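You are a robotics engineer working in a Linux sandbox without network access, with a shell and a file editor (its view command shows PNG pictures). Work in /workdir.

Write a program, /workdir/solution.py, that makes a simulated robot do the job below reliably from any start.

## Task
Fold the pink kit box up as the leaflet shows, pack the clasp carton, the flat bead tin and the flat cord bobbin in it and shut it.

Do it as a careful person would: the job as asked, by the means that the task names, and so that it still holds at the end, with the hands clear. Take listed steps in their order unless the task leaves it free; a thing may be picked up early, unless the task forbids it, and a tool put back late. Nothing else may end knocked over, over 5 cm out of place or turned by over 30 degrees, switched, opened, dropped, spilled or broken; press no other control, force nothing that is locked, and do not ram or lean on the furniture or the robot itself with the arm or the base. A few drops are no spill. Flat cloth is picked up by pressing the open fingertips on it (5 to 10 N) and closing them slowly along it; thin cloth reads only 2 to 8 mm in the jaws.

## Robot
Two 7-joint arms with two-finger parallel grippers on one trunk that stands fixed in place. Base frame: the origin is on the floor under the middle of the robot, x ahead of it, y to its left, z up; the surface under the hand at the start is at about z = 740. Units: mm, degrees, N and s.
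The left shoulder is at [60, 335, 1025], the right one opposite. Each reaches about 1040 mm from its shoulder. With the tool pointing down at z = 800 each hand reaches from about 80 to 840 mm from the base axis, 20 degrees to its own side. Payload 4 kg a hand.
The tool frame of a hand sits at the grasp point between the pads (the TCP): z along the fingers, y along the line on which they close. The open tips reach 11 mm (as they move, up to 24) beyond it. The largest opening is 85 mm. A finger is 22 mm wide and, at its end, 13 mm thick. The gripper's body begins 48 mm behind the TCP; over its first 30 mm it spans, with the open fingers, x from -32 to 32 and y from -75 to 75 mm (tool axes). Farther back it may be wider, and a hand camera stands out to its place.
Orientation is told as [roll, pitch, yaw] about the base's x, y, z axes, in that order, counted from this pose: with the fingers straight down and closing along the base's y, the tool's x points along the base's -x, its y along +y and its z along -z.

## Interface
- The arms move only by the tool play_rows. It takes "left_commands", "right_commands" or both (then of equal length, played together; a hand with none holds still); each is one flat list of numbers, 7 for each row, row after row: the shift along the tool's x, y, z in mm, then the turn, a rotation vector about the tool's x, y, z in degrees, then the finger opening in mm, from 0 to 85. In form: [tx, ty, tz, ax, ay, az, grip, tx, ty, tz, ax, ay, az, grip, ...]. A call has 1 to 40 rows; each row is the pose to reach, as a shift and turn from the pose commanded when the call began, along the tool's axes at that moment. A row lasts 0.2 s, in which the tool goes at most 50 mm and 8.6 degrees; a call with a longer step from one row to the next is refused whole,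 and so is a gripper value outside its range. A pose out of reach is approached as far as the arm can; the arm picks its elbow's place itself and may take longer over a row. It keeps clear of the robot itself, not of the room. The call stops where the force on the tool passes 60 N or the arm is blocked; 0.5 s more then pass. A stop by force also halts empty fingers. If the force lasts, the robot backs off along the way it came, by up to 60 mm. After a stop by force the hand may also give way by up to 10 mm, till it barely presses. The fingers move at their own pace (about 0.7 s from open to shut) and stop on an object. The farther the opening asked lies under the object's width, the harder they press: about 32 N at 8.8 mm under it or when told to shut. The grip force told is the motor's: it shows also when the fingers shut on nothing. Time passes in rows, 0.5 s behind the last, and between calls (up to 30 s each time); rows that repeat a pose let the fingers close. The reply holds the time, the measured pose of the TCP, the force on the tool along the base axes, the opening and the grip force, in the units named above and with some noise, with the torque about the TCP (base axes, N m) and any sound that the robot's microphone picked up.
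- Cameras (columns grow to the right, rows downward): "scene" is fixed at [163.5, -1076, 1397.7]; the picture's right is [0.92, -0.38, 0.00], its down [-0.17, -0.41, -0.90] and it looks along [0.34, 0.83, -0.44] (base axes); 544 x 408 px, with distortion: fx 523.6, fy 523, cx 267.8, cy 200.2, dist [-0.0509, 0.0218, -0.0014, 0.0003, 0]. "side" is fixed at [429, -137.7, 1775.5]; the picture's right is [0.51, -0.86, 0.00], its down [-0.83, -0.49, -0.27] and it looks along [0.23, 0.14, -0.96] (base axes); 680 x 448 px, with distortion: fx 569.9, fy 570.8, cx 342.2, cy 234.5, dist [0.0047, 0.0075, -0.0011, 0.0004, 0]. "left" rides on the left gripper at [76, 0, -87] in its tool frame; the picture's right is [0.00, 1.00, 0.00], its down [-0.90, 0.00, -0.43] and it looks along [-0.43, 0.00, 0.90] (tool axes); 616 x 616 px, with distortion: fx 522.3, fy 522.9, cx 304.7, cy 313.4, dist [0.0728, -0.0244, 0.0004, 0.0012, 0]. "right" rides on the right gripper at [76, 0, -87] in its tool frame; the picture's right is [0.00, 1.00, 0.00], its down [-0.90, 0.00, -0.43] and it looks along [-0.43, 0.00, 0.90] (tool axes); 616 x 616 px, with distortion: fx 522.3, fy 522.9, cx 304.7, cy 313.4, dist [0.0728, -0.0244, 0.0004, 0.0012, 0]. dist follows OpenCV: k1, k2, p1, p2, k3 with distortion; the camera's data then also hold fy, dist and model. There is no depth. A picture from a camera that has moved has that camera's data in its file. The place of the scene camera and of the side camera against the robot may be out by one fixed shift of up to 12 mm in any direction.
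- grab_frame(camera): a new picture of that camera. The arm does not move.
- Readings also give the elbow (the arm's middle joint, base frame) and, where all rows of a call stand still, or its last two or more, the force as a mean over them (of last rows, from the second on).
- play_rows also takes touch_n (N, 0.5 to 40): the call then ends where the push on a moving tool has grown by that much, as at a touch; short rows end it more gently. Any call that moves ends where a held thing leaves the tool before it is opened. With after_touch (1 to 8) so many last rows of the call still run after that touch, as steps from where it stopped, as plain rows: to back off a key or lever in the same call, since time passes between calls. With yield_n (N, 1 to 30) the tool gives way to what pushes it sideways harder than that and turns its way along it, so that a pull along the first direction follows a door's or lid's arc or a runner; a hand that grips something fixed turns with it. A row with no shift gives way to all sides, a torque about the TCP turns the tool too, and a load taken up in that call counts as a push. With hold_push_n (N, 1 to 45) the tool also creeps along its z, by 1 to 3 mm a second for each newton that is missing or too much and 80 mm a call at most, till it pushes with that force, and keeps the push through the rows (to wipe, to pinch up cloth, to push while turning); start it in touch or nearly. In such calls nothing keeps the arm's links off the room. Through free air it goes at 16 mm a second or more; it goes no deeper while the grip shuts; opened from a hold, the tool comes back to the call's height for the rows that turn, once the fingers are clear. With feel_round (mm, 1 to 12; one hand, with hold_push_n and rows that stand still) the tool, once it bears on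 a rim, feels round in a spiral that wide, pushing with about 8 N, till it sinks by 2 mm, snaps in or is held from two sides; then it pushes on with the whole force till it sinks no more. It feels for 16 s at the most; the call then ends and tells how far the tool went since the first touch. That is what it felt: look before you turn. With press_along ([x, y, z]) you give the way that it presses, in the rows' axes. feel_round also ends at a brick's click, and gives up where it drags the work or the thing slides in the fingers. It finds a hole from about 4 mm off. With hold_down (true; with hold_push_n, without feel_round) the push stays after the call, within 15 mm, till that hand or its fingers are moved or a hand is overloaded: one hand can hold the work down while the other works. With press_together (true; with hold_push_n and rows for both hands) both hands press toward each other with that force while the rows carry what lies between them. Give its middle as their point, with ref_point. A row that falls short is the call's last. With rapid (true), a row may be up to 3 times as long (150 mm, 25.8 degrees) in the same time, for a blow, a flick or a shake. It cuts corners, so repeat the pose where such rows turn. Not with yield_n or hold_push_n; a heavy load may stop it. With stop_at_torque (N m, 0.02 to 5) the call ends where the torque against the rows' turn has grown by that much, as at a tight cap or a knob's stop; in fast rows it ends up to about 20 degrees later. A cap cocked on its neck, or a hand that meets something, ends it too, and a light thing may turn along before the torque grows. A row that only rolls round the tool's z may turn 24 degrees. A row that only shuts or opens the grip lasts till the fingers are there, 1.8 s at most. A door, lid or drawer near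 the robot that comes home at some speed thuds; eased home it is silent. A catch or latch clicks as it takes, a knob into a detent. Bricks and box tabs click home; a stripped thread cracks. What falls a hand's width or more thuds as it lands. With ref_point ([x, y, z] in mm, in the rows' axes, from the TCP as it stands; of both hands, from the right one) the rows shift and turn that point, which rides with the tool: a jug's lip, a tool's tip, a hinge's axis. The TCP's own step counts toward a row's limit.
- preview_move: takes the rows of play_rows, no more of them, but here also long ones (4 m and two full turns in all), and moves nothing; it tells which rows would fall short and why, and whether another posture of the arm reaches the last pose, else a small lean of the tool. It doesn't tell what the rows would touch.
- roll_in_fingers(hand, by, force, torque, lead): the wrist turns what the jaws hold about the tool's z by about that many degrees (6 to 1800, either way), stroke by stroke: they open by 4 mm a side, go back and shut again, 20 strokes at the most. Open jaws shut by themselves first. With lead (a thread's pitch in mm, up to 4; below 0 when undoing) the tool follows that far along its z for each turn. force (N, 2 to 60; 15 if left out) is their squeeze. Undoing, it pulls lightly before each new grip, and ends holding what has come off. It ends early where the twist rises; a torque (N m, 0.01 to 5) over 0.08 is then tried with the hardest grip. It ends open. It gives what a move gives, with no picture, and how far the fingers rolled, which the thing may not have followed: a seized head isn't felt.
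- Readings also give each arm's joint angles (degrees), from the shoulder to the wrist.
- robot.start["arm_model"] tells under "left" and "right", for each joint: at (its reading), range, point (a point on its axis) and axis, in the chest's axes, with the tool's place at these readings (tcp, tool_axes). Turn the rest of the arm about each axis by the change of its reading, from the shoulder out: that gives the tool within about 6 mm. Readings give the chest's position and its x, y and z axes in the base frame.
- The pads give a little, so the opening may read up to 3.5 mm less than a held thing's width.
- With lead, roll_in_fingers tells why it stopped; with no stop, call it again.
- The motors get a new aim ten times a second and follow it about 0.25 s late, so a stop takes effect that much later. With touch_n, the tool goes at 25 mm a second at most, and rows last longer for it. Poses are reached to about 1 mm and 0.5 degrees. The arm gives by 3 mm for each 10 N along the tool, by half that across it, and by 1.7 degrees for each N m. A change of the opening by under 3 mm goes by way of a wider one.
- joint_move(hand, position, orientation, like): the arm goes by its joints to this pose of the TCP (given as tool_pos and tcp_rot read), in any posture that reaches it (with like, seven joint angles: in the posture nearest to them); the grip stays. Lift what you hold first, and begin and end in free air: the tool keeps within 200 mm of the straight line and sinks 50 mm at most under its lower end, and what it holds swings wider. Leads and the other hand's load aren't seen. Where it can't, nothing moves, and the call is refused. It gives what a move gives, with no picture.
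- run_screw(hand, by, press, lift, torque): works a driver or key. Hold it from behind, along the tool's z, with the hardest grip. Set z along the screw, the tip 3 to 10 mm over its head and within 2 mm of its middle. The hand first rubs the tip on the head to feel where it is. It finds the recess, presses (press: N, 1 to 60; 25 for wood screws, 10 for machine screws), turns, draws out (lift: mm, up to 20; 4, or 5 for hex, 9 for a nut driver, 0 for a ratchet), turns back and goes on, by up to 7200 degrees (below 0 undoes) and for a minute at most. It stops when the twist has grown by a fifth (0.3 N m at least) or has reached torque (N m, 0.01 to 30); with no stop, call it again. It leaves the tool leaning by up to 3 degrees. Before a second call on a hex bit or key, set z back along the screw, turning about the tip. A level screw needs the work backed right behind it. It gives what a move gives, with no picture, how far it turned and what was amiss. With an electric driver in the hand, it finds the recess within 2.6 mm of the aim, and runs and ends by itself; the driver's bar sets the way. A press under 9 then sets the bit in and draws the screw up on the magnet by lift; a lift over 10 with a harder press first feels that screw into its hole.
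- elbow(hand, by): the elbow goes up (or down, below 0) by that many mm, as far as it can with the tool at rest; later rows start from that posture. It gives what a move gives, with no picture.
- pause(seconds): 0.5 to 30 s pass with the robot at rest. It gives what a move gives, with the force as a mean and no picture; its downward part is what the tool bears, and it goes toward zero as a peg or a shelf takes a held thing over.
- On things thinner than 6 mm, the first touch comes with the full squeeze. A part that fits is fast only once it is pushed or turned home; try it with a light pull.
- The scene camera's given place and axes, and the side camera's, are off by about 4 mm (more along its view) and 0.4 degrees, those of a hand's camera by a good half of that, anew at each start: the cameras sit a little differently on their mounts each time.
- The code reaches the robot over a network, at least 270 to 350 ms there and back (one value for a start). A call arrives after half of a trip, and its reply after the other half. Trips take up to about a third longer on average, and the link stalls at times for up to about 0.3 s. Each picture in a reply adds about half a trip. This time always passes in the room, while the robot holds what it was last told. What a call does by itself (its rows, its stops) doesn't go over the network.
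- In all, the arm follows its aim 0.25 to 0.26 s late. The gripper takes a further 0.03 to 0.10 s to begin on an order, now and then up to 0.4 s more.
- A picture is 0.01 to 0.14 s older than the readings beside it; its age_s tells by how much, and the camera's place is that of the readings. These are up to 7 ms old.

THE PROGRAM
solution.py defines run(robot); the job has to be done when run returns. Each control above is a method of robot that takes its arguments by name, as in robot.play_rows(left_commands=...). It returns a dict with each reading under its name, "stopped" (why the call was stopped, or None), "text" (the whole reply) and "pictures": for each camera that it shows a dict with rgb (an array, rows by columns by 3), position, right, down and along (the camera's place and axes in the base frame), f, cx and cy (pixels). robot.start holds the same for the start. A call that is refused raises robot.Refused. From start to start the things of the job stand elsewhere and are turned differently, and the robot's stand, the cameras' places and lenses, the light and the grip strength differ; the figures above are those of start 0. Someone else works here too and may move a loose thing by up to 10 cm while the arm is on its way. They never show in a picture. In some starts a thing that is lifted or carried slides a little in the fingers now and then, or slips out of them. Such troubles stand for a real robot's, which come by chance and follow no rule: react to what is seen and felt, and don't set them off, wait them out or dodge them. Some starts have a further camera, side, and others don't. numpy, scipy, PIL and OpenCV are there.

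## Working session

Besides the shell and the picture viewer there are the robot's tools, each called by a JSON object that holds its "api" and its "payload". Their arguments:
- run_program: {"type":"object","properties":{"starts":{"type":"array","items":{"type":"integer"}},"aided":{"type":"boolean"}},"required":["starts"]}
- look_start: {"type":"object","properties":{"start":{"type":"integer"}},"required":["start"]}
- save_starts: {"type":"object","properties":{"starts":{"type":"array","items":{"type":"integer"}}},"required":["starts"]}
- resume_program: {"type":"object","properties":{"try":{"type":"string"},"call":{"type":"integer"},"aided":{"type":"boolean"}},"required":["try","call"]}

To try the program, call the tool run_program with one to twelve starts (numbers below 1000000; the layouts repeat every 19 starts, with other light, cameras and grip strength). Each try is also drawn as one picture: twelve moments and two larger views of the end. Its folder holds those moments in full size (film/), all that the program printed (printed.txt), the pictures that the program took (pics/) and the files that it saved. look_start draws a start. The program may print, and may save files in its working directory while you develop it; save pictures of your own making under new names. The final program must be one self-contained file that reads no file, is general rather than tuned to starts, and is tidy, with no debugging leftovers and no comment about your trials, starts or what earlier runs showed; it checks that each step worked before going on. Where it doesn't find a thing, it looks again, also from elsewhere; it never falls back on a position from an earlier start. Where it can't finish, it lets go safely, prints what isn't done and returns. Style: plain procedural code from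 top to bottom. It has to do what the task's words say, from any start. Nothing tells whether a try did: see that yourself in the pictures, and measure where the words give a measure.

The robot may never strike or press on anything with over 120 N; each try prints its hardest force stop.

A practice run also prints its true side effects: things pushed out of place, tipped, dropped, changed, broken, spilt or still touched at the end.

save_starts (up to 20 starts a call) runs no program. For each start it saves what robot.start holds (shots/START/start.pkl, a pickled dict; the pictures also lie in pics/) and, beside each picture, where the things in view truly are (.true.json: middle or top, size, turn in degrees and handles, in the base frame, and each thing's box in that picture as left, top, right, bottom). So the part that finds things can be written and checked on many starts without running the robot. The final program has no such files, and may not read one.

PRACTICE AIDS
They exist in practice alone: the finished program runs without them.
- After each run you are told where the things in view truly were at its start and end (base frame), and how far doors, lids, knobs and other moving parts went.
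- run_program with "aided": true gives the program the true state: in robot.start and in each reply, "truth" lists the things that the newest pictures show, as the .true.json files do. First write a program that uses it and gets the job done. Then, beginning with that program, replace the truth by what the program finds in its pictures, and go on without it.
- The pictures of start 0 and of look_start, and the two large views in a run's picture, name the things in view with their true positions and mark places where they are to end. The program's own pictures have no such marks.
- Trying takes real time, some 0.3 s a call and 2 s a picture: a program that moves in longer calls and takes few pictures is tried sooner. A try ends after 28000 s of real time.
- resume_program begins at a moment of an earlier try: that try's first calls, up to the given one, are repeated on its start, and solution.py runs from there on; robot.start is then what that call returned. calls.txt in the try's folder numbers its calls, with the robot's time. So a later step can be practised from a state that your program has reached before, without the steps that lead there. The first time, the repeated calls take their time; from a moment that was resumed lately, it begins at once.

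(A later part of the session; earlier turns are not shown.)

```bash
cd /workdir && ls && wc -l src/*.py && cat src/1_motion.py
```

```text
b.sh
dev
l.sh
mk.py
pics
r.sh
runs
shots
solution.py
src
start0
sum.py
  262 src/1_motion.py
  292 src/2_vision.py
   91 src/3_look.py
  323 src/4_fold.py
  256 src/5_items.py
   80 src/6_main.py
   67 src/dbg.py
 1371 total
"""Folds the pink kit box, packs the three things in it and shuts it.

Hand poses are given in the frame of the box: u runs from its middle towards the side of the hand
that is meant, v towards the lid and w up from the table. So one path serves either hand.
"""
import re

import cv2
import numpy as np
from scipy.spatial.transform import Rotation

HANDS = ('left', 'right')
OTHER = {'left': 'right', 'right': 'left'}
SIDE = {'left': -1, 'right': 1}
DOWN = np.diag([-1.0, 1.0, -1.0])
SHOULDER = np.array([60.0, 335.0, 1025.0])
TABLE = 740.0
TRIES = 4

BOBBIN, TIN, CARTON = 'flat cord bobbin', 'flat bead tin', 'clasp carton'
WIDTH = {BOBBIN: 50, TIN: 50, CARTON: 56}
CARTON_BREADTH = 38
COLOUR = {BOBBIN: 'white', TIN: 'yellow', CARTON: 'blue'}

S = {}


class Blocked(Exception):
    """A move did not go as planned; the step can be tried again."""


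class Unfinished(Exception):
    """The job cannot be carried on."""


# ---------------------------------------------------------------- moving the hands

def sin(angle):
    return np.sin(np.radians(angle))


def cos(angle):
    return np.cos(np.radians(angle))


def turn(vector):
    return Rotation.from_rotvec(np.asarray(vector, float), degrees=True).as_matrix()


def tip_length(grip):
    """How far the fingertips reach beyond the TCP at this opening."""
    return float(np.interp(grip, [0, 15, 30, 45, 60, 72, 85], [23.9, 24.2, 23.7, 22.1, 19.4, 16.2, 11.1]))


def P(u, v, w, lean_u=0, lean_v=0, cam=270, grip=0, rows=1):
    """The point between the fingertips, the lean of the hand, the side its camera is on (0 outward,
    90 towards the lid, 180 inward, 270 towards the robot), the opening and the fewest rows to get there."""
    return [u, v, w, lean_u, lean_v, cam, grip, rows]


def shifted(q, u=0, v=0, w=0):
    return P(q[0] + u, q[1] + v, q[2] + w, *q[3:7])


def ready(cam, grip=0):
    return P(230, -20, 200, 0, 0, cam, grip)


def to_base(hand, q):
    """Place and axes of the TCP for a pose."""
    s = SIDE[hand]
    axes = S['axes'] @ turn([-q[4], s * q[3], 0]) @ turn([0, 0, 270 + s * (q[5] - 90)]) @ DOWN
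    return S['origin'] + S['axes'] @ [s * q[0], q[1], q[2]] - axes[:, 2] * tip_length(q[6]), axes


def from_base(hand, place, axes, grip, cam_near):
    s = SIDE[hand]
    local = S['axes'].T @ axes
    up = -local[:, 2]
    flat = np.hypot(up[0], up[1])
    lean = up[:2] / max(flat, 1e-9) * np.degrees(np.arctan2(flat, up[2]))
    x = turn([lean[1], -lean[0], 0]) @ local[:, 0]
    cam = cam_near + (np.degrees(np.arctan2(x[1], s * x[0])) - cam_near + 180) % 360 - 180
    tip = S['axes'].T @ (place + axes[:, 2] * tip_length(grip) - S['origin'])
    return np.array([s * tip[0], tip[1], tip[2], s * lean[0], lean[1], cam, grip])


def in_reach(hand, q):
    place, axes = to_base(hand, q)
    return np.linalg.norm(place - 310 * axes[:, 2] - SHOULDER * [1, -SIDE[hand], 1]) < 722


def within_reach(hand, q):
    """The pose, leant towards the robot as far as the arm needs it."""
    q = list(q)
    while q[4] > -45 and not in_reach(hand, q):
        q[4] -= 3
    return q


def reading(hand, name):
    return S['reply'][hand + '_' + name]


def measured(hand):
    axes = Rotation.from_euler('xyz', reading(hand, 'tcp_rot'), degrees=True).as_matrix() @ DOWN
    return np.array(reading(hand, 'tool_pos'), float), axes


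def where(hand):
    return from_base(hand, *measured(hand), reading(hand, 'grip_width'), S['pose', hand][5])


def force(hand):
    return S['axes'].T @ reading(hand, 'ft_force') * [SIDE[hand], 1, 1]


def set_frame(centre, yaw):
    S.update(origin=np.array([centre[0], centre[1], TABLE]), yaw=yaw, axes=turn([0, 0, yaw]))
    for hand in HANDS:
        q = S['pose', hand]
        S['pose', hand] = from_base(hand, *S['aim', hand], q[6], q[5])


def in_frame(x, y, yaw=0):
    u, v, _ = S['axes'].T @ ([x, y, TABLE] - S['origin'])
    return np.array([u, v, (yaw - S['yaw'] + 180) % 360 - 180])


def expand(hand, path, step):
    """Cuts a path into rows; a plain number in it stands for so many rows at rest."""
    q = S['pose', hand]
    rows = []
    for point in path:
        if np.isscalar(point):
            rows += [q] * point
            continue
        goal = np.array(point[:7], float)
        count = int(point[7]) if len(point) > 7 else 1
        while True:
            part = [q + (goal - q) * i / count for i in range(count + 1)]
            places, axes = map(np.array, zip(*[to_base(hand, x) for x in part]))
            turns = Rotation.from_matrix(axes[1:] @ axes[:-1].transpose(0, 2, 1)).magnitude()
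            excess = max(np.linalg.norm(np.diff(places, axis=0), axis=1).max() / step, np.degrees(turns.max()) / 8.4)
            if excess <= 1:
                break
            count = max(count + 1, int(count * excess))
        grip = q[6]
        for x in part[1:-1]:
            # The gripper makes a detour over changes of under 3 mm.
            if abs(x[6] - grip) >= 3.5 and abs(x[6] - goal[6]) >= 3.5:
                grip = x[6]
            x[6] = grip
        rows += part[1:]
        q = goal
    return rows


def play(rows, options):
    commands = {}
    for hand in rows:
        start, start_axes = S['aim', hand]
        flat = []
        for q in rows[hand]:
            place, axes = to_base(hand, q)
            flat += [*(start_axes.T @ (place - start)), *Rotation.from_matrix(start_axes.T @ axes).as_rotvec(degrees=True), q[6]]
        commands[hand + '_commands'] = [round(float(x), 3) for x in flat]
    try:
        S['reply'] = S['robot'].play_rows(**commands, **options)
    except S['robot'].Refused as refusal:
        raise Blocked(f'a move was refused: {refusal}')
    note(S['reply'])
    S['clicks'] += S['reply']['text'].count('click')
    return S['reply']


def move(paths, step=45, **options):
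    """Plays the paths of one or both hands. Returns False if a touch that was asked for ended them."""
    rows = {hand: expand(hand, path, step) for hand, path in paths.items()}
    count = max(len(x) for x in rows.values())
    rows = {hand: x + [x[-1]] * (count - len(x)) for hand, x in rows.items()}
    for first in range(0, count, 40):
        reply = play({hand: x[first:first + 40] for hand, x in rows.items()}, options)
        row = re.search(r'stopped in row (\d+)', reply['text'])
        last = min(first + (int(row.group(1)) if row else 40), count) - 1
        for hand in rows:
            S['pose', hand] = rows[hand][last]
            S['aim', hand] = to_base(hand, rows[hand][last])
        if not reply['stopped'] and 'out of reach' not in reply['text']:
            continue
        # After a stop the robot counts from where the hands are, so a holding hand has to press anew.
        for hand in HANDS:
            q = S['pose', hand]
            S['aim', hand] = measured(hand)
            if hand != S['holder'] or hand in rows:
                S['pose', hand] = from_base(hand, *measured(hand), q[6], q[5])
        lost = 'left the tool' in reply['text']
        if lost and S['load']:
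            raise Blocked('the thing slipped out of the fingers')
        if not lost and ('touch_n' not in options or 'out of reach' in reply['text']):
            raise Blocked(reply['stopped'] or 'a pose was out of reach')
        if S['holder'] and S['holder'] not in rows:
            move({S['holder']: [2]})
        return lost and move({hand: x[last:] for hand, x in rows.items()}, step, **options)
    return True


def hold(hand, q, newton, pull=(0, 0), above=85, feel=False):
    """Presses the fingertips down on the card at a pose, so that it stays while the other hand works."""
    q = np.array(q, float)
    if feel:
        move({hand: [shifted(q, w=above), 1]})
        move({hand: [shifted(q, w=-4)]}, touch_n=5)
        q[2] = max(q[2], where(hand)[2])
    else:
        move({hand: [shifted(q, w=above), shifted(q, w=8), shifted(q, w=2), 1]})
    q[:3] += [0.05 * newton, -0.1 * newton, -0.33 * newton]
    for _ in range(4):
        move({hand: [q, 2]}, step=6)
        error = force(hand) - [-pull[0], -pull[1], newton]
        log('    hold', force(hand))
        if np.abs(error).max() < 2.5:
            break
        q[:3] += error / [2.2, 2.2, 3.0]
    S.update(holder=hand, held_at=measured(hand)[0])
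    if force(hand)[2] < 0.6 * newton:
        raise Blocked('the holding hand found nothing to press on')


def follow_holder():
    """Shifts the frame by as much as the holding hand, and the card with it, has given way."""
    now = measured(S['holder'])[0]
    set_frame(S['origin'] + now - S['held_at'], S['yaw'])
    S['held_at'] = now


def let_go(hand, height=95):
    S['holder'] = None
    q = S['pose', hand].copy()
    q[:3] = where(hand)[:3]
    move({hand: [[*q, 2], shifted(q, w=12), shifted(q, w=30), shifted(q, w=height)]})


def withdraw():
    """Sets down what is carried, eases the fingers open and backs the hands out along their own axes."""
    carrier = S['load']
    S.update(holder=None, load=None)
    for hand in HANDS:
        try:
            q = S['pose', hand]
            if hand == carrier and reading(hand, 'grip_width') > q[6] + 4:
                if q[2] > 75:
                    q = P(270, -10, q[2], 0, 0, *q[5:7])
                    move({hand: [q]}, step=30)
                move({hand: [shifted(q, w=2 - q[2])]}, touch_n=4)
            q = where(hand)
            if q[2] < 260:
                q[6] = np.clip(q[6] + 12, 0, 85)
                back = S['axes'].T @ measured(hand)[1][:, 2] * [-SIDE[hand], -1, -1]
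                move({hand: [q, 3] + [within_reach(hand, shifted(q, *(back * far))) for far in (10, 30, 60, 100)]})
        except Blocked as trouble:
            print('While backing out:', trouble)
```

```bash
cd /workdir && cat src/2_vision.py
```

```text
# ---------------------------------------------------------------- pictures

def project(shot, points, lens=None):
    """Pixels of points in the base frame; lens corrects the camera's mount (shift in mm, turn in degrees)."""
    centre, axes = camera_pose(shot, lens)
    local = (points - centre) @ axes
    depth = np.maximum(local[..., 2], 1.0)
    x, y = np.clip(local[..., 0] / depth, -1, 1), np.clip(local[..., 1] / depth, -1, 1)
    k1, k2, p1, p2, k3 = shot['dist']
    r = x * x + y * y
    return np.stack([shot['f'] * (x * k + 2 * p1 * x * y + p2 * (r + 2 * x * x)) + shot['cx'],
                     shot['fy'] * (y * k + p1 * (r + 2 * y * y) + 2 * p2 * x * y) + shot['cy']], -1)


def camera_pose(shot, lens=None):
    lens = S['lens', shot['name']] if lens is None else lens
    return shot['position'] + shot['axes'] @ lens[:3], shot['axes'] @ turn(lens[3:])


def sample(image, pixels):
    flat = pixels.reshape(-1, 1, 2) if pixels.ndim < 3 else pixels
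    return cv2.remap(image, flat.astype(np.float32), None, cv2.INTER_LINEAR).reshape(pixels.shape[:-1])


def ramp(value, low, high):
    return np.clip((value - low) / (high - low), 0, 1).astype(np.float32)


def digest(name, picture):
    """Adds maps of the colours that matter to a hand camera's picture, judged against the colour of the table."""
    shot = dict(picture, name=name, position=np.array(picture['position'], float))
    left, _, right = np.linalg.svd(np.array([picture['right'], picture['down'], picture['along']], float).T)
    shot['axes'] = left @ right
    rgb = cv2.GaussianBlur(np.asarray(picture['rgb'], np.float32), (0, 0), 0.7) + 6
    rows, columns = np.indices(rgb.shape[:2])
    fingers = (rows > shot['cy'] + 0.115 * shot['fy']) & (np.abs(columns - shot['cx']) > 0.28 * shot['f'])
    red, blue, light = np.log(rgb[..., 0] / rgb[..., 1]), np.log(rgb[..., 2] / rgb[..., 1]), np.log(rgb.mean(2))
    if ('table colour', name) not in S:
        table = ~fingers & (light > np.percentile(light, 70) - 0.5)
        table &= red < np.percentile(red[table], 30)
        S['table colour', name] = [np.median(x[table]) for x in (red, blue, light)]
    red, blue, light = [x - level for x, level in zip((red, blue, light), S['table colour', name])]
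    seen = shot['seen'] = (~fingers).astype(np.float32)
    shot['redness'] = rgb[..., 1] * (np.exp(red) - 1.1)
    shot['pink'] = seen * ramp(red, 0.17, 0.31) * ramp(blue, -0.25, -0.12)
    shot['table'] = seen * ramp(np.hypot(red, blue), 0.1, 0.06) * (light > -0.8)
    shot['white'] = seen * ramp(np.hypot(red - 0.125, blue + 0.09), 0.1, 0.05) * (light > -0.7)
    shot['yellow'] = seen * ramp(blue, -0.3, -0.7)
    shot['blue'] = seen * ramp(blue - red, 0.3, 0.7) * (red < 0.1)
    return shot


def from_above(shot, colour, xs, ys, height):
    points = np.stack([*np.meshgrid(xs, ys, indexing='ij'), np.full((len(xs), len(ys)), TABLE + height)], -1)
    return sample(shot[colour], project(shot, points))


def free_depth(shots):
    """The x of the table's front edge and of the foot of the leaflet."""
    xs, ys = np.arange(150.0, 1100, 3), np.arange(-420.0, 421, 6)
    seen, table, pink, white = [sum(from_above(shot, c, xs, ys, 0) for shot in shots) for c in ('seen', 'table', 'pink', 'white')]
    front = xs[np.argmax(table.sum(1) > 0.4 * (seen - pink).sum(1) + 10)]
    middle = np.abs(ys) < 130
    paper = (white[:, middle].sum(1) > 0.4 * seen[:, middle].sum(1) + 3) & (xs > front + 300)
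    return front, xs[np.argmax(paper)] if paper.any() else xs[-1]


# ---------------------------------------------------------------- the three things to pack

def pattern(name, yaw):
    """Weights that pick out the top of a thing: its coloured band, less what lies inside and outside that band."""
    x, y = np.meshgrid(np.arange(-40.0, 41), np.arange(-40.0, 41), indexing='ij')
    if name == CARTON:
        beyond, band = np.maximum(np.abs(x * cos(yaw) + y * sin(yaw)) - 28, np.abs(y * cos(yaw) - x * sin(yaw)) - 19), 4.5
    else:
        beyond, band = np.hypot(x, y) - 25, 4 if name == TIN else 16.5
    zones = [np.clip(np.minimum(beyond - a, b - beyond) + 0.5, 0, 1) for a, b in ((-band, 0), (-band - 8, -band), (0, 5))]
    return sum(weight * zone / zone.sum() for weight, zone in zip((1, -0.4, -0.4 if name != BOBBIN else -1), zones)).astype(np.float32)


def spot(name, shots, near=None, reach=170, height=16):
    """[x, y, yaw] of a thing in the base frame, or None."""
    xs, ys = np.arange(200.0, 1000), np.arange(-620.0, 621)
    if near is not None:
        xs, ys = [np.arange(c - reach, c + reach) for c in near[:2]]
    best, found = 0.3, None
    for shot in shots:
        top = from_above(shot, COLOUR[name], xs, ys, height)
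        if top.sum() < 200:
            continue
        for yaw in range(0, 180 if name == CARTON else 1, 6 if near is None else 3):
            _, score, _, (j, i) = cv2.minMaxLoc(cv2.filter2D(top, -1, pattern(name, yaw), borderType=cv2.BORDER_CONSTANT))
            if score > best:
                best, found = score, np.array([xs[i], ys[j], yaw])
    S['score'] = best  #D
    return found


# ---------------------------------------------------------------- the box

def mirrored(half):
    return half + [(-u, v) for u, v in half[::-1]]


def list_panels():
    """name: (parent, a point of its crease, the way it points from there, outline), all in the flat blank."""
    panels = {'base': (None, (0, 0), (0, 1), mirrored([(93, -54), (93, 54)])),
              'front': ('base', (0, -54), (0, -1), mirrored([(4, -113), (10, -119), (10, -122.3), (90, -122.3), (90, -54)])),
              'back': ('base', (0, 54), (0, 1), mirrored([(90, 54), (90, 123)])),
              'lid': ('back', (0, 123), (0, 1), mirrored([(82, 123), (82, 228)])),
              'tuck': ('lid', (0, 228), (0, 1), mirrored([(78, 228), (78, 268), (75, 279), (67, 287), (56, 290)]))}
    ear = [(90, 56), (136, 56), (139, 60), (139, 105), (116, 119), (90, 120.5)]
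    tabs = [(235, 17), (237.5, 19), (237.5, 36), (235, 38), (235, 47.8), (169, 50.8)]
    for hand, s in SIDE.items():
        for name, parent, crease, outline in (
                ('front ear', 'front', 90, [(u, -v) for u, v in ear]),
                ('back ear', 'back', 90, ear),
                ('outer wall', 'base', 93, [(93, -55), (162.5, -55), (162.5, 55), (93, 55)]),
                ('wall top', hand + ' outer wall', 162.5, [(162.5, -51), (169, -51), (169, 51), (162.5, 51)]),
                ('inner wall', hand + ' wall top', 169, [(u, -v) for u, v in tabs[::-1]] + tabs),
                ('wing', 'lid', 82, [(82, 124.5), (104, 131.8), (120, 143), (132, 155), (142, 169), (142, 199), (82, 221.5)])):
            panels[hand + ' ' + name] = (parent, (s * crease, 0), (s, 0), [(s * u, v) for u, v in outline])
    return panels


PANELS = list_panels()
CREASES = list(PANELS)[1:]


def panel_at(points):
    """Number (from 1) of the panel at these points of the flat blank, 0 beside it."""
    cells = np.clip(np.rint((points[..., :2] + 300) * 4), 0, 2399).astype(int)
    return S['sheet'][cells[..., 1], cells[..., 0]]


def draw_blank():
    """Lays out points along the outlines of the panels and over their faces."""
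    S['sheet'] = np.zeros((2400, 2400), np.uint8)
    rows = []
    for number, (_, _, _, outline) in enumerate(PANELS.values()):
        corners = np.array(outline, np.float32)
        cv2.fillPoly(S['sheet'], [np.rint((corners + 300) * 4).astype(np.int32)], number + 1)
        sense = np.sign(cv2.contourArea(corners, True))
        for a, b in zip(corners, np.roll(corners, -1, 0)):
            length = np.linalg.norm(b - a)
            count = int(length / 6)
            rows += [[number, *(a + (b - a) * (i + 0.5) / count), *(sense * (b - a)[::-1] * [1, -1] / length)] for i in range(count)]
    rows = np.array(rows)
    S['outline'] = rows[:, 0].astype(int), rows[:, 1:3], rows[:, 3:], panel_at(rows[:, 1:3] + 0.6 * rows[:, 3:]) == 0
    grid = np.mgrid[-230:231:23, -115:290:22].reshape(2, -1).T
    grid = grid[panel_at(grid) > 0]
    S['faces'] = panel_at(grid) - 1, grid


def placings(box):
    """For each panel the 4 x 4 matrix that takes it from the flat blank to the base frame."""
    out = {}
    for name, (parent, (u, v), (du, dv), _) in PANELS.items():
        matrix = np.eye(4)
        if parent:
            matrix[:3, :3] = turn([dv * box[name], -du * box[name], 0])
            matrix[:3, 3] = [u, v, 1.5] - matrix[:3, :3] @ [u, v, 1.5]
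            matrix = out[parent] @ matrix
        else:
            matrix[:3, :3], matrix[:3, 3] = turn([0, 0, box['yaw']]), [box['x'], box['y'], TABLE]
        out[name] = matrix
    return np.array(list(out.values()))


def place(matrices, panels, points):
    return np.einsum('nij,nj->ni', matrices[panels, :3, :3], points) + matrices[panels, :3, 3]


def first_hit(matrices, centre, targets):
    """How far along the rays from centre to the targets (1 at the target) the nearest card lies."""
    eye = np.einsum('pji,pj->pi', matrices[:, :3, :3], centre - matrices[:, :3, 3])
    rays = (targets - centre) @ matrices[:, :3, :3]
    along = (3.0 * (eye[:, 2] > 1.5) - eye[:, 2])[:, None] / (rays[..., 2] + 1e-9)
    hit = panel_at(eye[:, None] + rays * along[..., None]) == np.arange(1, len(matrices) + 1)[:, None]
    return np.where(hit & (along > 0), along, np.inf).min(0)


def match_edges(shot, box, span):
    """Seeks the borders of pink that the box would show, up to span pixels from where they are expected."""
    panels, flat, outward, cut = S['outline']
    matrices, centre = placings(box), camera_pose(shot)[0]
    above = np.einsum('pi,pi->p', matrices[:, :3, 2], centre - matrices[:, :3, 3])[panels] > 1.5
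    local = np.column_stack([flat, 3.0 * above])
    points = place(matrices, panels, local)
    out = np.einsum('nij,nj->ni', matrices[panels, :3, :2], outward)
    across = matrices[panels, :3, 2] * np.where(above, -3.0, 3.0)[:, None]
    pixels, inner, ahead, behind = project(shot, np.array([points, points - 4 * out, points + 2 * np.cross(out, across), points + across]))
    normal = (ahead - pixels)[:, ::-1] * [1, -1]
    length = np.linalg.norm(normal, axis=1) + 1e-9
    normal /= length[:, None]
    width = np.sum((pixels - inner) * normal, 1)
    normal *= np.sign(width)[:, None]
    sideways = np.cross(points - centre, np.cross(out, across))
    sideways *= (np.sign(np.sum(sideways * out, 1)) / (np.linalg.norm(sideways, axis=1) + 1e-9))[:, None]
    front, beside = first_hit(matrices, centre, np.vstack([points - 1.5 * sideways, points + 2 * sideways])).reshape(2, -1)
    rim = cut & (np.sum((behind - pixels) * normal, 1) > 2) & (beside > 1)
    use = (np.abs(width) > 1) & (length > 2) & (np.abs(front - 1) < 0.03) & (rim | np.isinf(beside))
    use &= (sample(shot['seen'], pixels + 5 * normal) > 0.99) & (sample(shot['seen'], pixels - 5 * normal) > 0.99)
    if not use.any():
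        return panels[use], local[use], pixels[use], normal[use], np.zeros(0)
    steps = np.arange(-span - 2, span + 2.1, 0.5)
    lines = pixels[use, None] + steps[:, None] * normal[use, None]
    pink, redness = sample(shot['pink'], lines), sample(shot['redness'], lines)
    fall = redness[:, 2:-6] - redness[:, 6:-2]
    good = (pink[:, :-8] > 0.6) & (np.minimum(pink[:, 6:-2], pink[:, 8:]) < 0.5) & (fall > 3) & (sample(shot['seen'], lines)[:, 8:] > 0.99)
    merit = good * fall / (1 + (steps[4:-4] / span) ** 2 * 2)
    offset = np.where(good.any(1), steps[4:-4][merit.argmax(1)], np.nan)
    return panels[use], local[use], pixels[use] + np.nan_to_num(offset)[:, None] * normal[use], normal[use], offset


def agreement(shots, box, span):
    """Scores how well the pictures show this box: points for borders found, minus points for borders missed."""
    offsets = np.concatenate([match_edges(shot, box, span)[4] for shot in shots])
    return np.nan_to_num(1 - np.abs(offsets) / span, nan=-0.7)


def fit_box(shots, box, creases, spans, lenses=False):
    """Moves the box, these creases and, if asked, the cameras' mounts till its borders lie on those in the pictures."""
    names = ['x', 'y', 'yaw', *creases]
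    for span in spans:
        matches = [match_edges(shot, box, span) for shot in shots]
        matches = [[part[~np.isnan(match[4])] for part in match] for match in matches]
        start = np.array([box[name] for name in names] + [x for hand in HANDS if lenses for x in S['lens', hand]])
        prior = np.where(np.arange(len(start)) < len(names), start, 0)
        slack = np.array([30, 30, 10] + [2] * len(creases) + [1.5, 1.5, 1.5, 0.15, 0.15, 0.15] * 2 * lenses)

        def misses(values):
            matrices = placings({**box, **dict(zip(names, values))})
            mounts = dict(zip(HANDS, values[len(names):].reshape(-1, 6)))
            return np.concatenate([np.sum((project(shot, place(matrices, panels, local), mounts.get(shot['name'])) - pixels) * normal, 1)
                                   for shot, (panels, local, pixels, normal, _) in zip(shots, matches)])

        values = start.copy()
        slopes = np.array([misses(values + step) - misses(values - step) for step in 0.05 * np.eye(len(values))]).T / 0.1
        for _ in range(4):
            miss = misses(values)
            weighted = slopes.T / (1 + (miss / (0.25 * span)) ** 2)
            values -= np.linalg.solve(weighted @ slopes + np.diag(slack ** -2.0), weighted @ miss + (values - prior) / slack ** 2)
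        box = {**box, **dict(zip(names, values))}
        for hand, lens in zip(HANDS, values[len(names):].reshape(-1, 6)):
            S['lens', hand] = lens
    return box


def seek_box(shots, box, reach, swing):
    """Shifts and turns the box as a whole to where its faces cover the most pink."""
    panels, grid = S['faces']
    points = place(placings({**box, 'x': 0, 'y': 0, 'yaw': 0}), panels, np.column_stack([grid, np.full(len(grid), 1.5)]))
    for step, angle in ((24, 8), (8, 2.5)):
        shifts = np.mgrid[-reach:reach + 1:step, -reach:reach + 1:step, 0:1].reshape(3, -1).T + [box['x'], box['y'], 0]
        soft = [[cv2.GaussianBlur(shot[c], (0, 0), step / 3) for shot in shots] for c in ('pink', 'seen')]
        best = -np.inf, box
        for yaw in box['yaw'] + np.arange(-swing, swing + 1, angle):
            pixels = [project(shot, shifts[:, None] + points @ turn([0, 0, yaw]).T) for shot in shots]
            pink, seen = [sum(sample(image, p) for image, p in zip(images, pixels)) for images in soft]
            score = ((pink - 0.4 * seen) / np.maximum(seen, 1)).sum(1)
            if score.max() > best[0]:
                best = score.max(), {**box, 'x': shifts[score.argmax(), 0], 'y': shifts[score.argmax(), 1], 'yaw': yaw}
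        box, reach, swing = best[1], step, angle
    return box


def judge_box(shots, box, touched):
    """The box as the pictures show it, or None; touched names the creases that may have changed much."""
    for attempt in range(3):
        box = fit_box(shots, box, [], (12, 6))
        for name in touched:
            options = [{name: angle} for angle in range(-15, 115, 3 if name == 'back' else 5)]
            if 'wall top' in name:
                names = [name.replace('wall top', part) for part in ('outer wall', 'wall top', 'inner wall')]
                options = [dict(zip(names, (outer, *curl))) for outer in range(40, 91, 5) for curl in ((0, 17), (20, 40), (48, 45), (48, 62), (25, 80))]
                options.append(dict(zip(names, (90, 88, 92))))
            if name == 'lid':
                options = [{'lid': lid, 'tuck': tuck} for lid in range(1, 92, 5) for tuck in (10, 50, 90)]
            box = max([box] + [{**box, **option} for option in options], key=lambda b: agreement(shots, b, 6).sum())
        box = fit_box(shots, box, [name for name in CREASES if name not in S['fast']], (10, 6, 4, 3))
        box['lid'] = min(box['lid'], 92)
        score = agreement(shots, box, 4)
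        S['score'] = score  #D
        if len(score) > 60 and score.mean() > 0.5:
            return box
        box = seek_box(shots, box, 120, 40)
    return None
```

```bash
cd /workdir && cat src/3_look.py && cat src/6_main.py
```

```text
# ---------------------------------------------------------------- looking

SURVEY = [P(230, -170, 380, 0, 0, 270, 85), P(140, 0, 380, 0, 0, 270, 85), P(280, 70, 380, 0, 0, 270, 85)]
FROM_FRONT = P(140, -50, 270, 0, 0, 270, 85)
FROM_ABOVE = P(170, 0, 270, 0, 0, 0, 85)
FROM_ASIDE = P(230, 0, 220, 45, 0, 180, 85)
FROM_CORNER = P(190, -12, 295, 9, -17, 0, 85)
FROM_LOW = P(250, 0, 150, 72, 0, 180, 85)


def photograph(hand):
    shot = digest(hand, S['robot'].grab_frame(camera=hand)['pictures'][hand])
    shot_taken(hand)  #D
    return shot


def unwind(hand):
    """Turning the hand round near the shoulder winds the arm up by and by; this brings its posture back."""
    joints = reading(hand, 'joint angles')
    if abs(joints[0]) < 70 and -110 < joints[2] < 20:
        return
    q = P(*SURVEY[1][:5], 135, 85)
    move({hand: [q]})
    place, axes = to_base(hand, q)
    try:
        S['reply'] = S['robot'].joint_move(hand=hand, position=place.tolist(), like=[0, 30, -45, 65, 20, 95, 0],
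                                           orientation=Rotation.from_matrix(axes @ DOWN).as_euler('xyz', degrees=True).tolist())
        note(S['reply'])
        joints_log('unwound')  #D
    except S['robot'].Refused as refusal:
        print('The arm keeps its posture:', refusal)
    S['aim', hand] = measured(hand)


def view(q, hands=HANDS):
    """Takes the hands up to a viewpoint and returns their pictures."""
    paths = {}
    for hand in hands:
        now = S['pose', hand].copy()
        paths[hand] = [q, 2]
        if now[2] < 200:
            now[2], now[3:5] = 200, now[3:5] / 2
            paths[hand][:0] = [within_reach(hand, now)] + [P(170, -30, 240, 0, 0, *now[5:7])] * int(now[0] < 100)
    move(paths)
    for hand in hands:
        # The pose that the robot counts from is known only by adding up moves: pull it towards the readings.
        (place, axes), (real, real_axes) = S['aim', hand], measured(hand)
        S['aim', hand] = (place + real) / 2, turn(Rotation.from_matrix(real_axes @ axes.T).as_rotvec(degrees=True) / 2) @ axes
    joints_log()  #D
    return [photograph(hand) for hand in hands]


def survey():
    return [shot for q in SURVEY for shot in view(q)]


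def look(touched=()):
    """Finds where the box stands and how its creases are bent, from further viewpoints if need be."""
    shots = view(FROM_LOW) if 'lid' in touched else []
    for q in (FROM_CORNER, FROM_ABOVE, FROM_FRONT, SURVEY[1]):
        shots += view(q)
        box = judge_box(shots, S['box'], touched)
        box = compare(box, touched)  #D
        if box:
            S['box'] = box
            set_frame([box['x'], box['y']], box['yaw'])
            for hand in HANDS:
                unwind(hand)
            return
    raise Unfinished('the box could not be made out')


def attempt(step, *arguments):
    try:
        step(*arguments)
    except Blocked as trouble:
        print('Backing out:', trouble)
        st('BLOCKED')
        withdraw()


def achieve(creases, least, step, *arguments):
    """Does a step and looks, again and again, till these creases are bent by at least that angle."""
    for _ in range(TRIES):
        if min(S['box'][name] for name in creases) < least:
            attempt(step, *arguments)
            look(creases)
    if min(S['box'][name] for name in creases) < least:
        raise Unfinished(f"the {' and the '.join(creases)} would not stay folded")


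# ---------------------------------------------------------------- the job

def begin(robot):
    S.clear()
    S.update(robot=robot, reply=robot.start, holder=None, load=None, clicks=0, clicked=set(), fast=set(), packed=[])
    note(robot.start)
    draw_blank()
    for hand in HANDS:
        S['lens', hand] = np.zeros(6)
        S['aim', hand] = measured(hand)
        S['pose', hand] = P(0, 0, 0, cam=135 + reading(hand, 'joint angles')[6], grip=np.clip(reading(hand, 'grip_width'), 0, 85))
    set_frame([500, 0], -90)


def lay_out():
    shots = survey()
    flat = {'x': 500, 'y': 0, 'yaw': 0, **dict.fromkeys(CREASES, 0)}
    S['box'] = find_blank(shots, flat, 264) or find_blank(view(FROM_FRONT) + view(FROM_ABOVE), flat, 360)
    if not S['box']:
        raise Unfinished('the flat box was not found')
    edge, leaflet = free_depth(shots)
    find_items(WIDTH, shots)
    set_frame([np.clip(470, edge + 61, leaflet - 310), 20], -90)
    log('frame', edge, leaflet, S['origin'])
    make_room()
    square_blank()


def lock_walls():
    for count in range(TRIES + 1):
        S['clicked'] = {hand for hand in S['clicked'] if S['box'][hand + ' outer wall'] > 78}
        hands = [hand for hand in HANDS if S['box'][hand + ' outer wall'] <= 78 or (hand not in S['clicked'] and count < 2)]
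        if not hands:
            break
        if count == TRIES:
            raise Unfinished('the side walls would not lock')
        attempt(roll_sides, hands)
        look([hand + ' wall top' for hand in hands])
    for hand in HANDS:
        for part, angle in (('outer wall', 90), ('wall top', 87), ('inner wall', 93), ('front ear', 90), ('back ear', 90)):
            S['box'][hand + ' ' + part] = angle
            S['fast'].add(hand + ' ' + part)


def fold_up():
    achieve(['front'], 76, raise_front, 'left')
    achieve(['back'], 32, lift_back, 'left')
    achieve(['back'], 76, crease_back, 'left')
    for hand in HANDS:
        achieve([hand + ' front ear', hand + ' back ear'], 70, fold_ears, hand)
    for hand in HANDS[::-1]:
        achieve([hand + ' outer wall'], 35, raise_side, hand)
    lock_walls()


def shut():
    achieve(['tuck'], 30, crease_tuck, 'right')
    for hand in HANDS[::-1]:
        achieve([hand + ' wing'], 80, fold_wing, hand)
    achieve(['lid'], 86, shut_lid, 'left')


def run(robot):
    begin(robot)
    left_to_do = ['folding the box up', *[f'packing the {name}' for name in WIDTH], 'shutting the box']
    try:
        lay_out()
        fold_up()
        left_to_do.pop(0)
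        for name in WIDTH:
            pack_item(name)
            left_to_do.pop(0)
        shut()
        print('Done: the box is folded, packed and shut.')
    except (Blocked, Unfinished) as trouble:
        withdraw()
        print(f"Stopped, because {trouble}. Not done: {', '.join(left_to_do)}.")
    final_report()  #D
```

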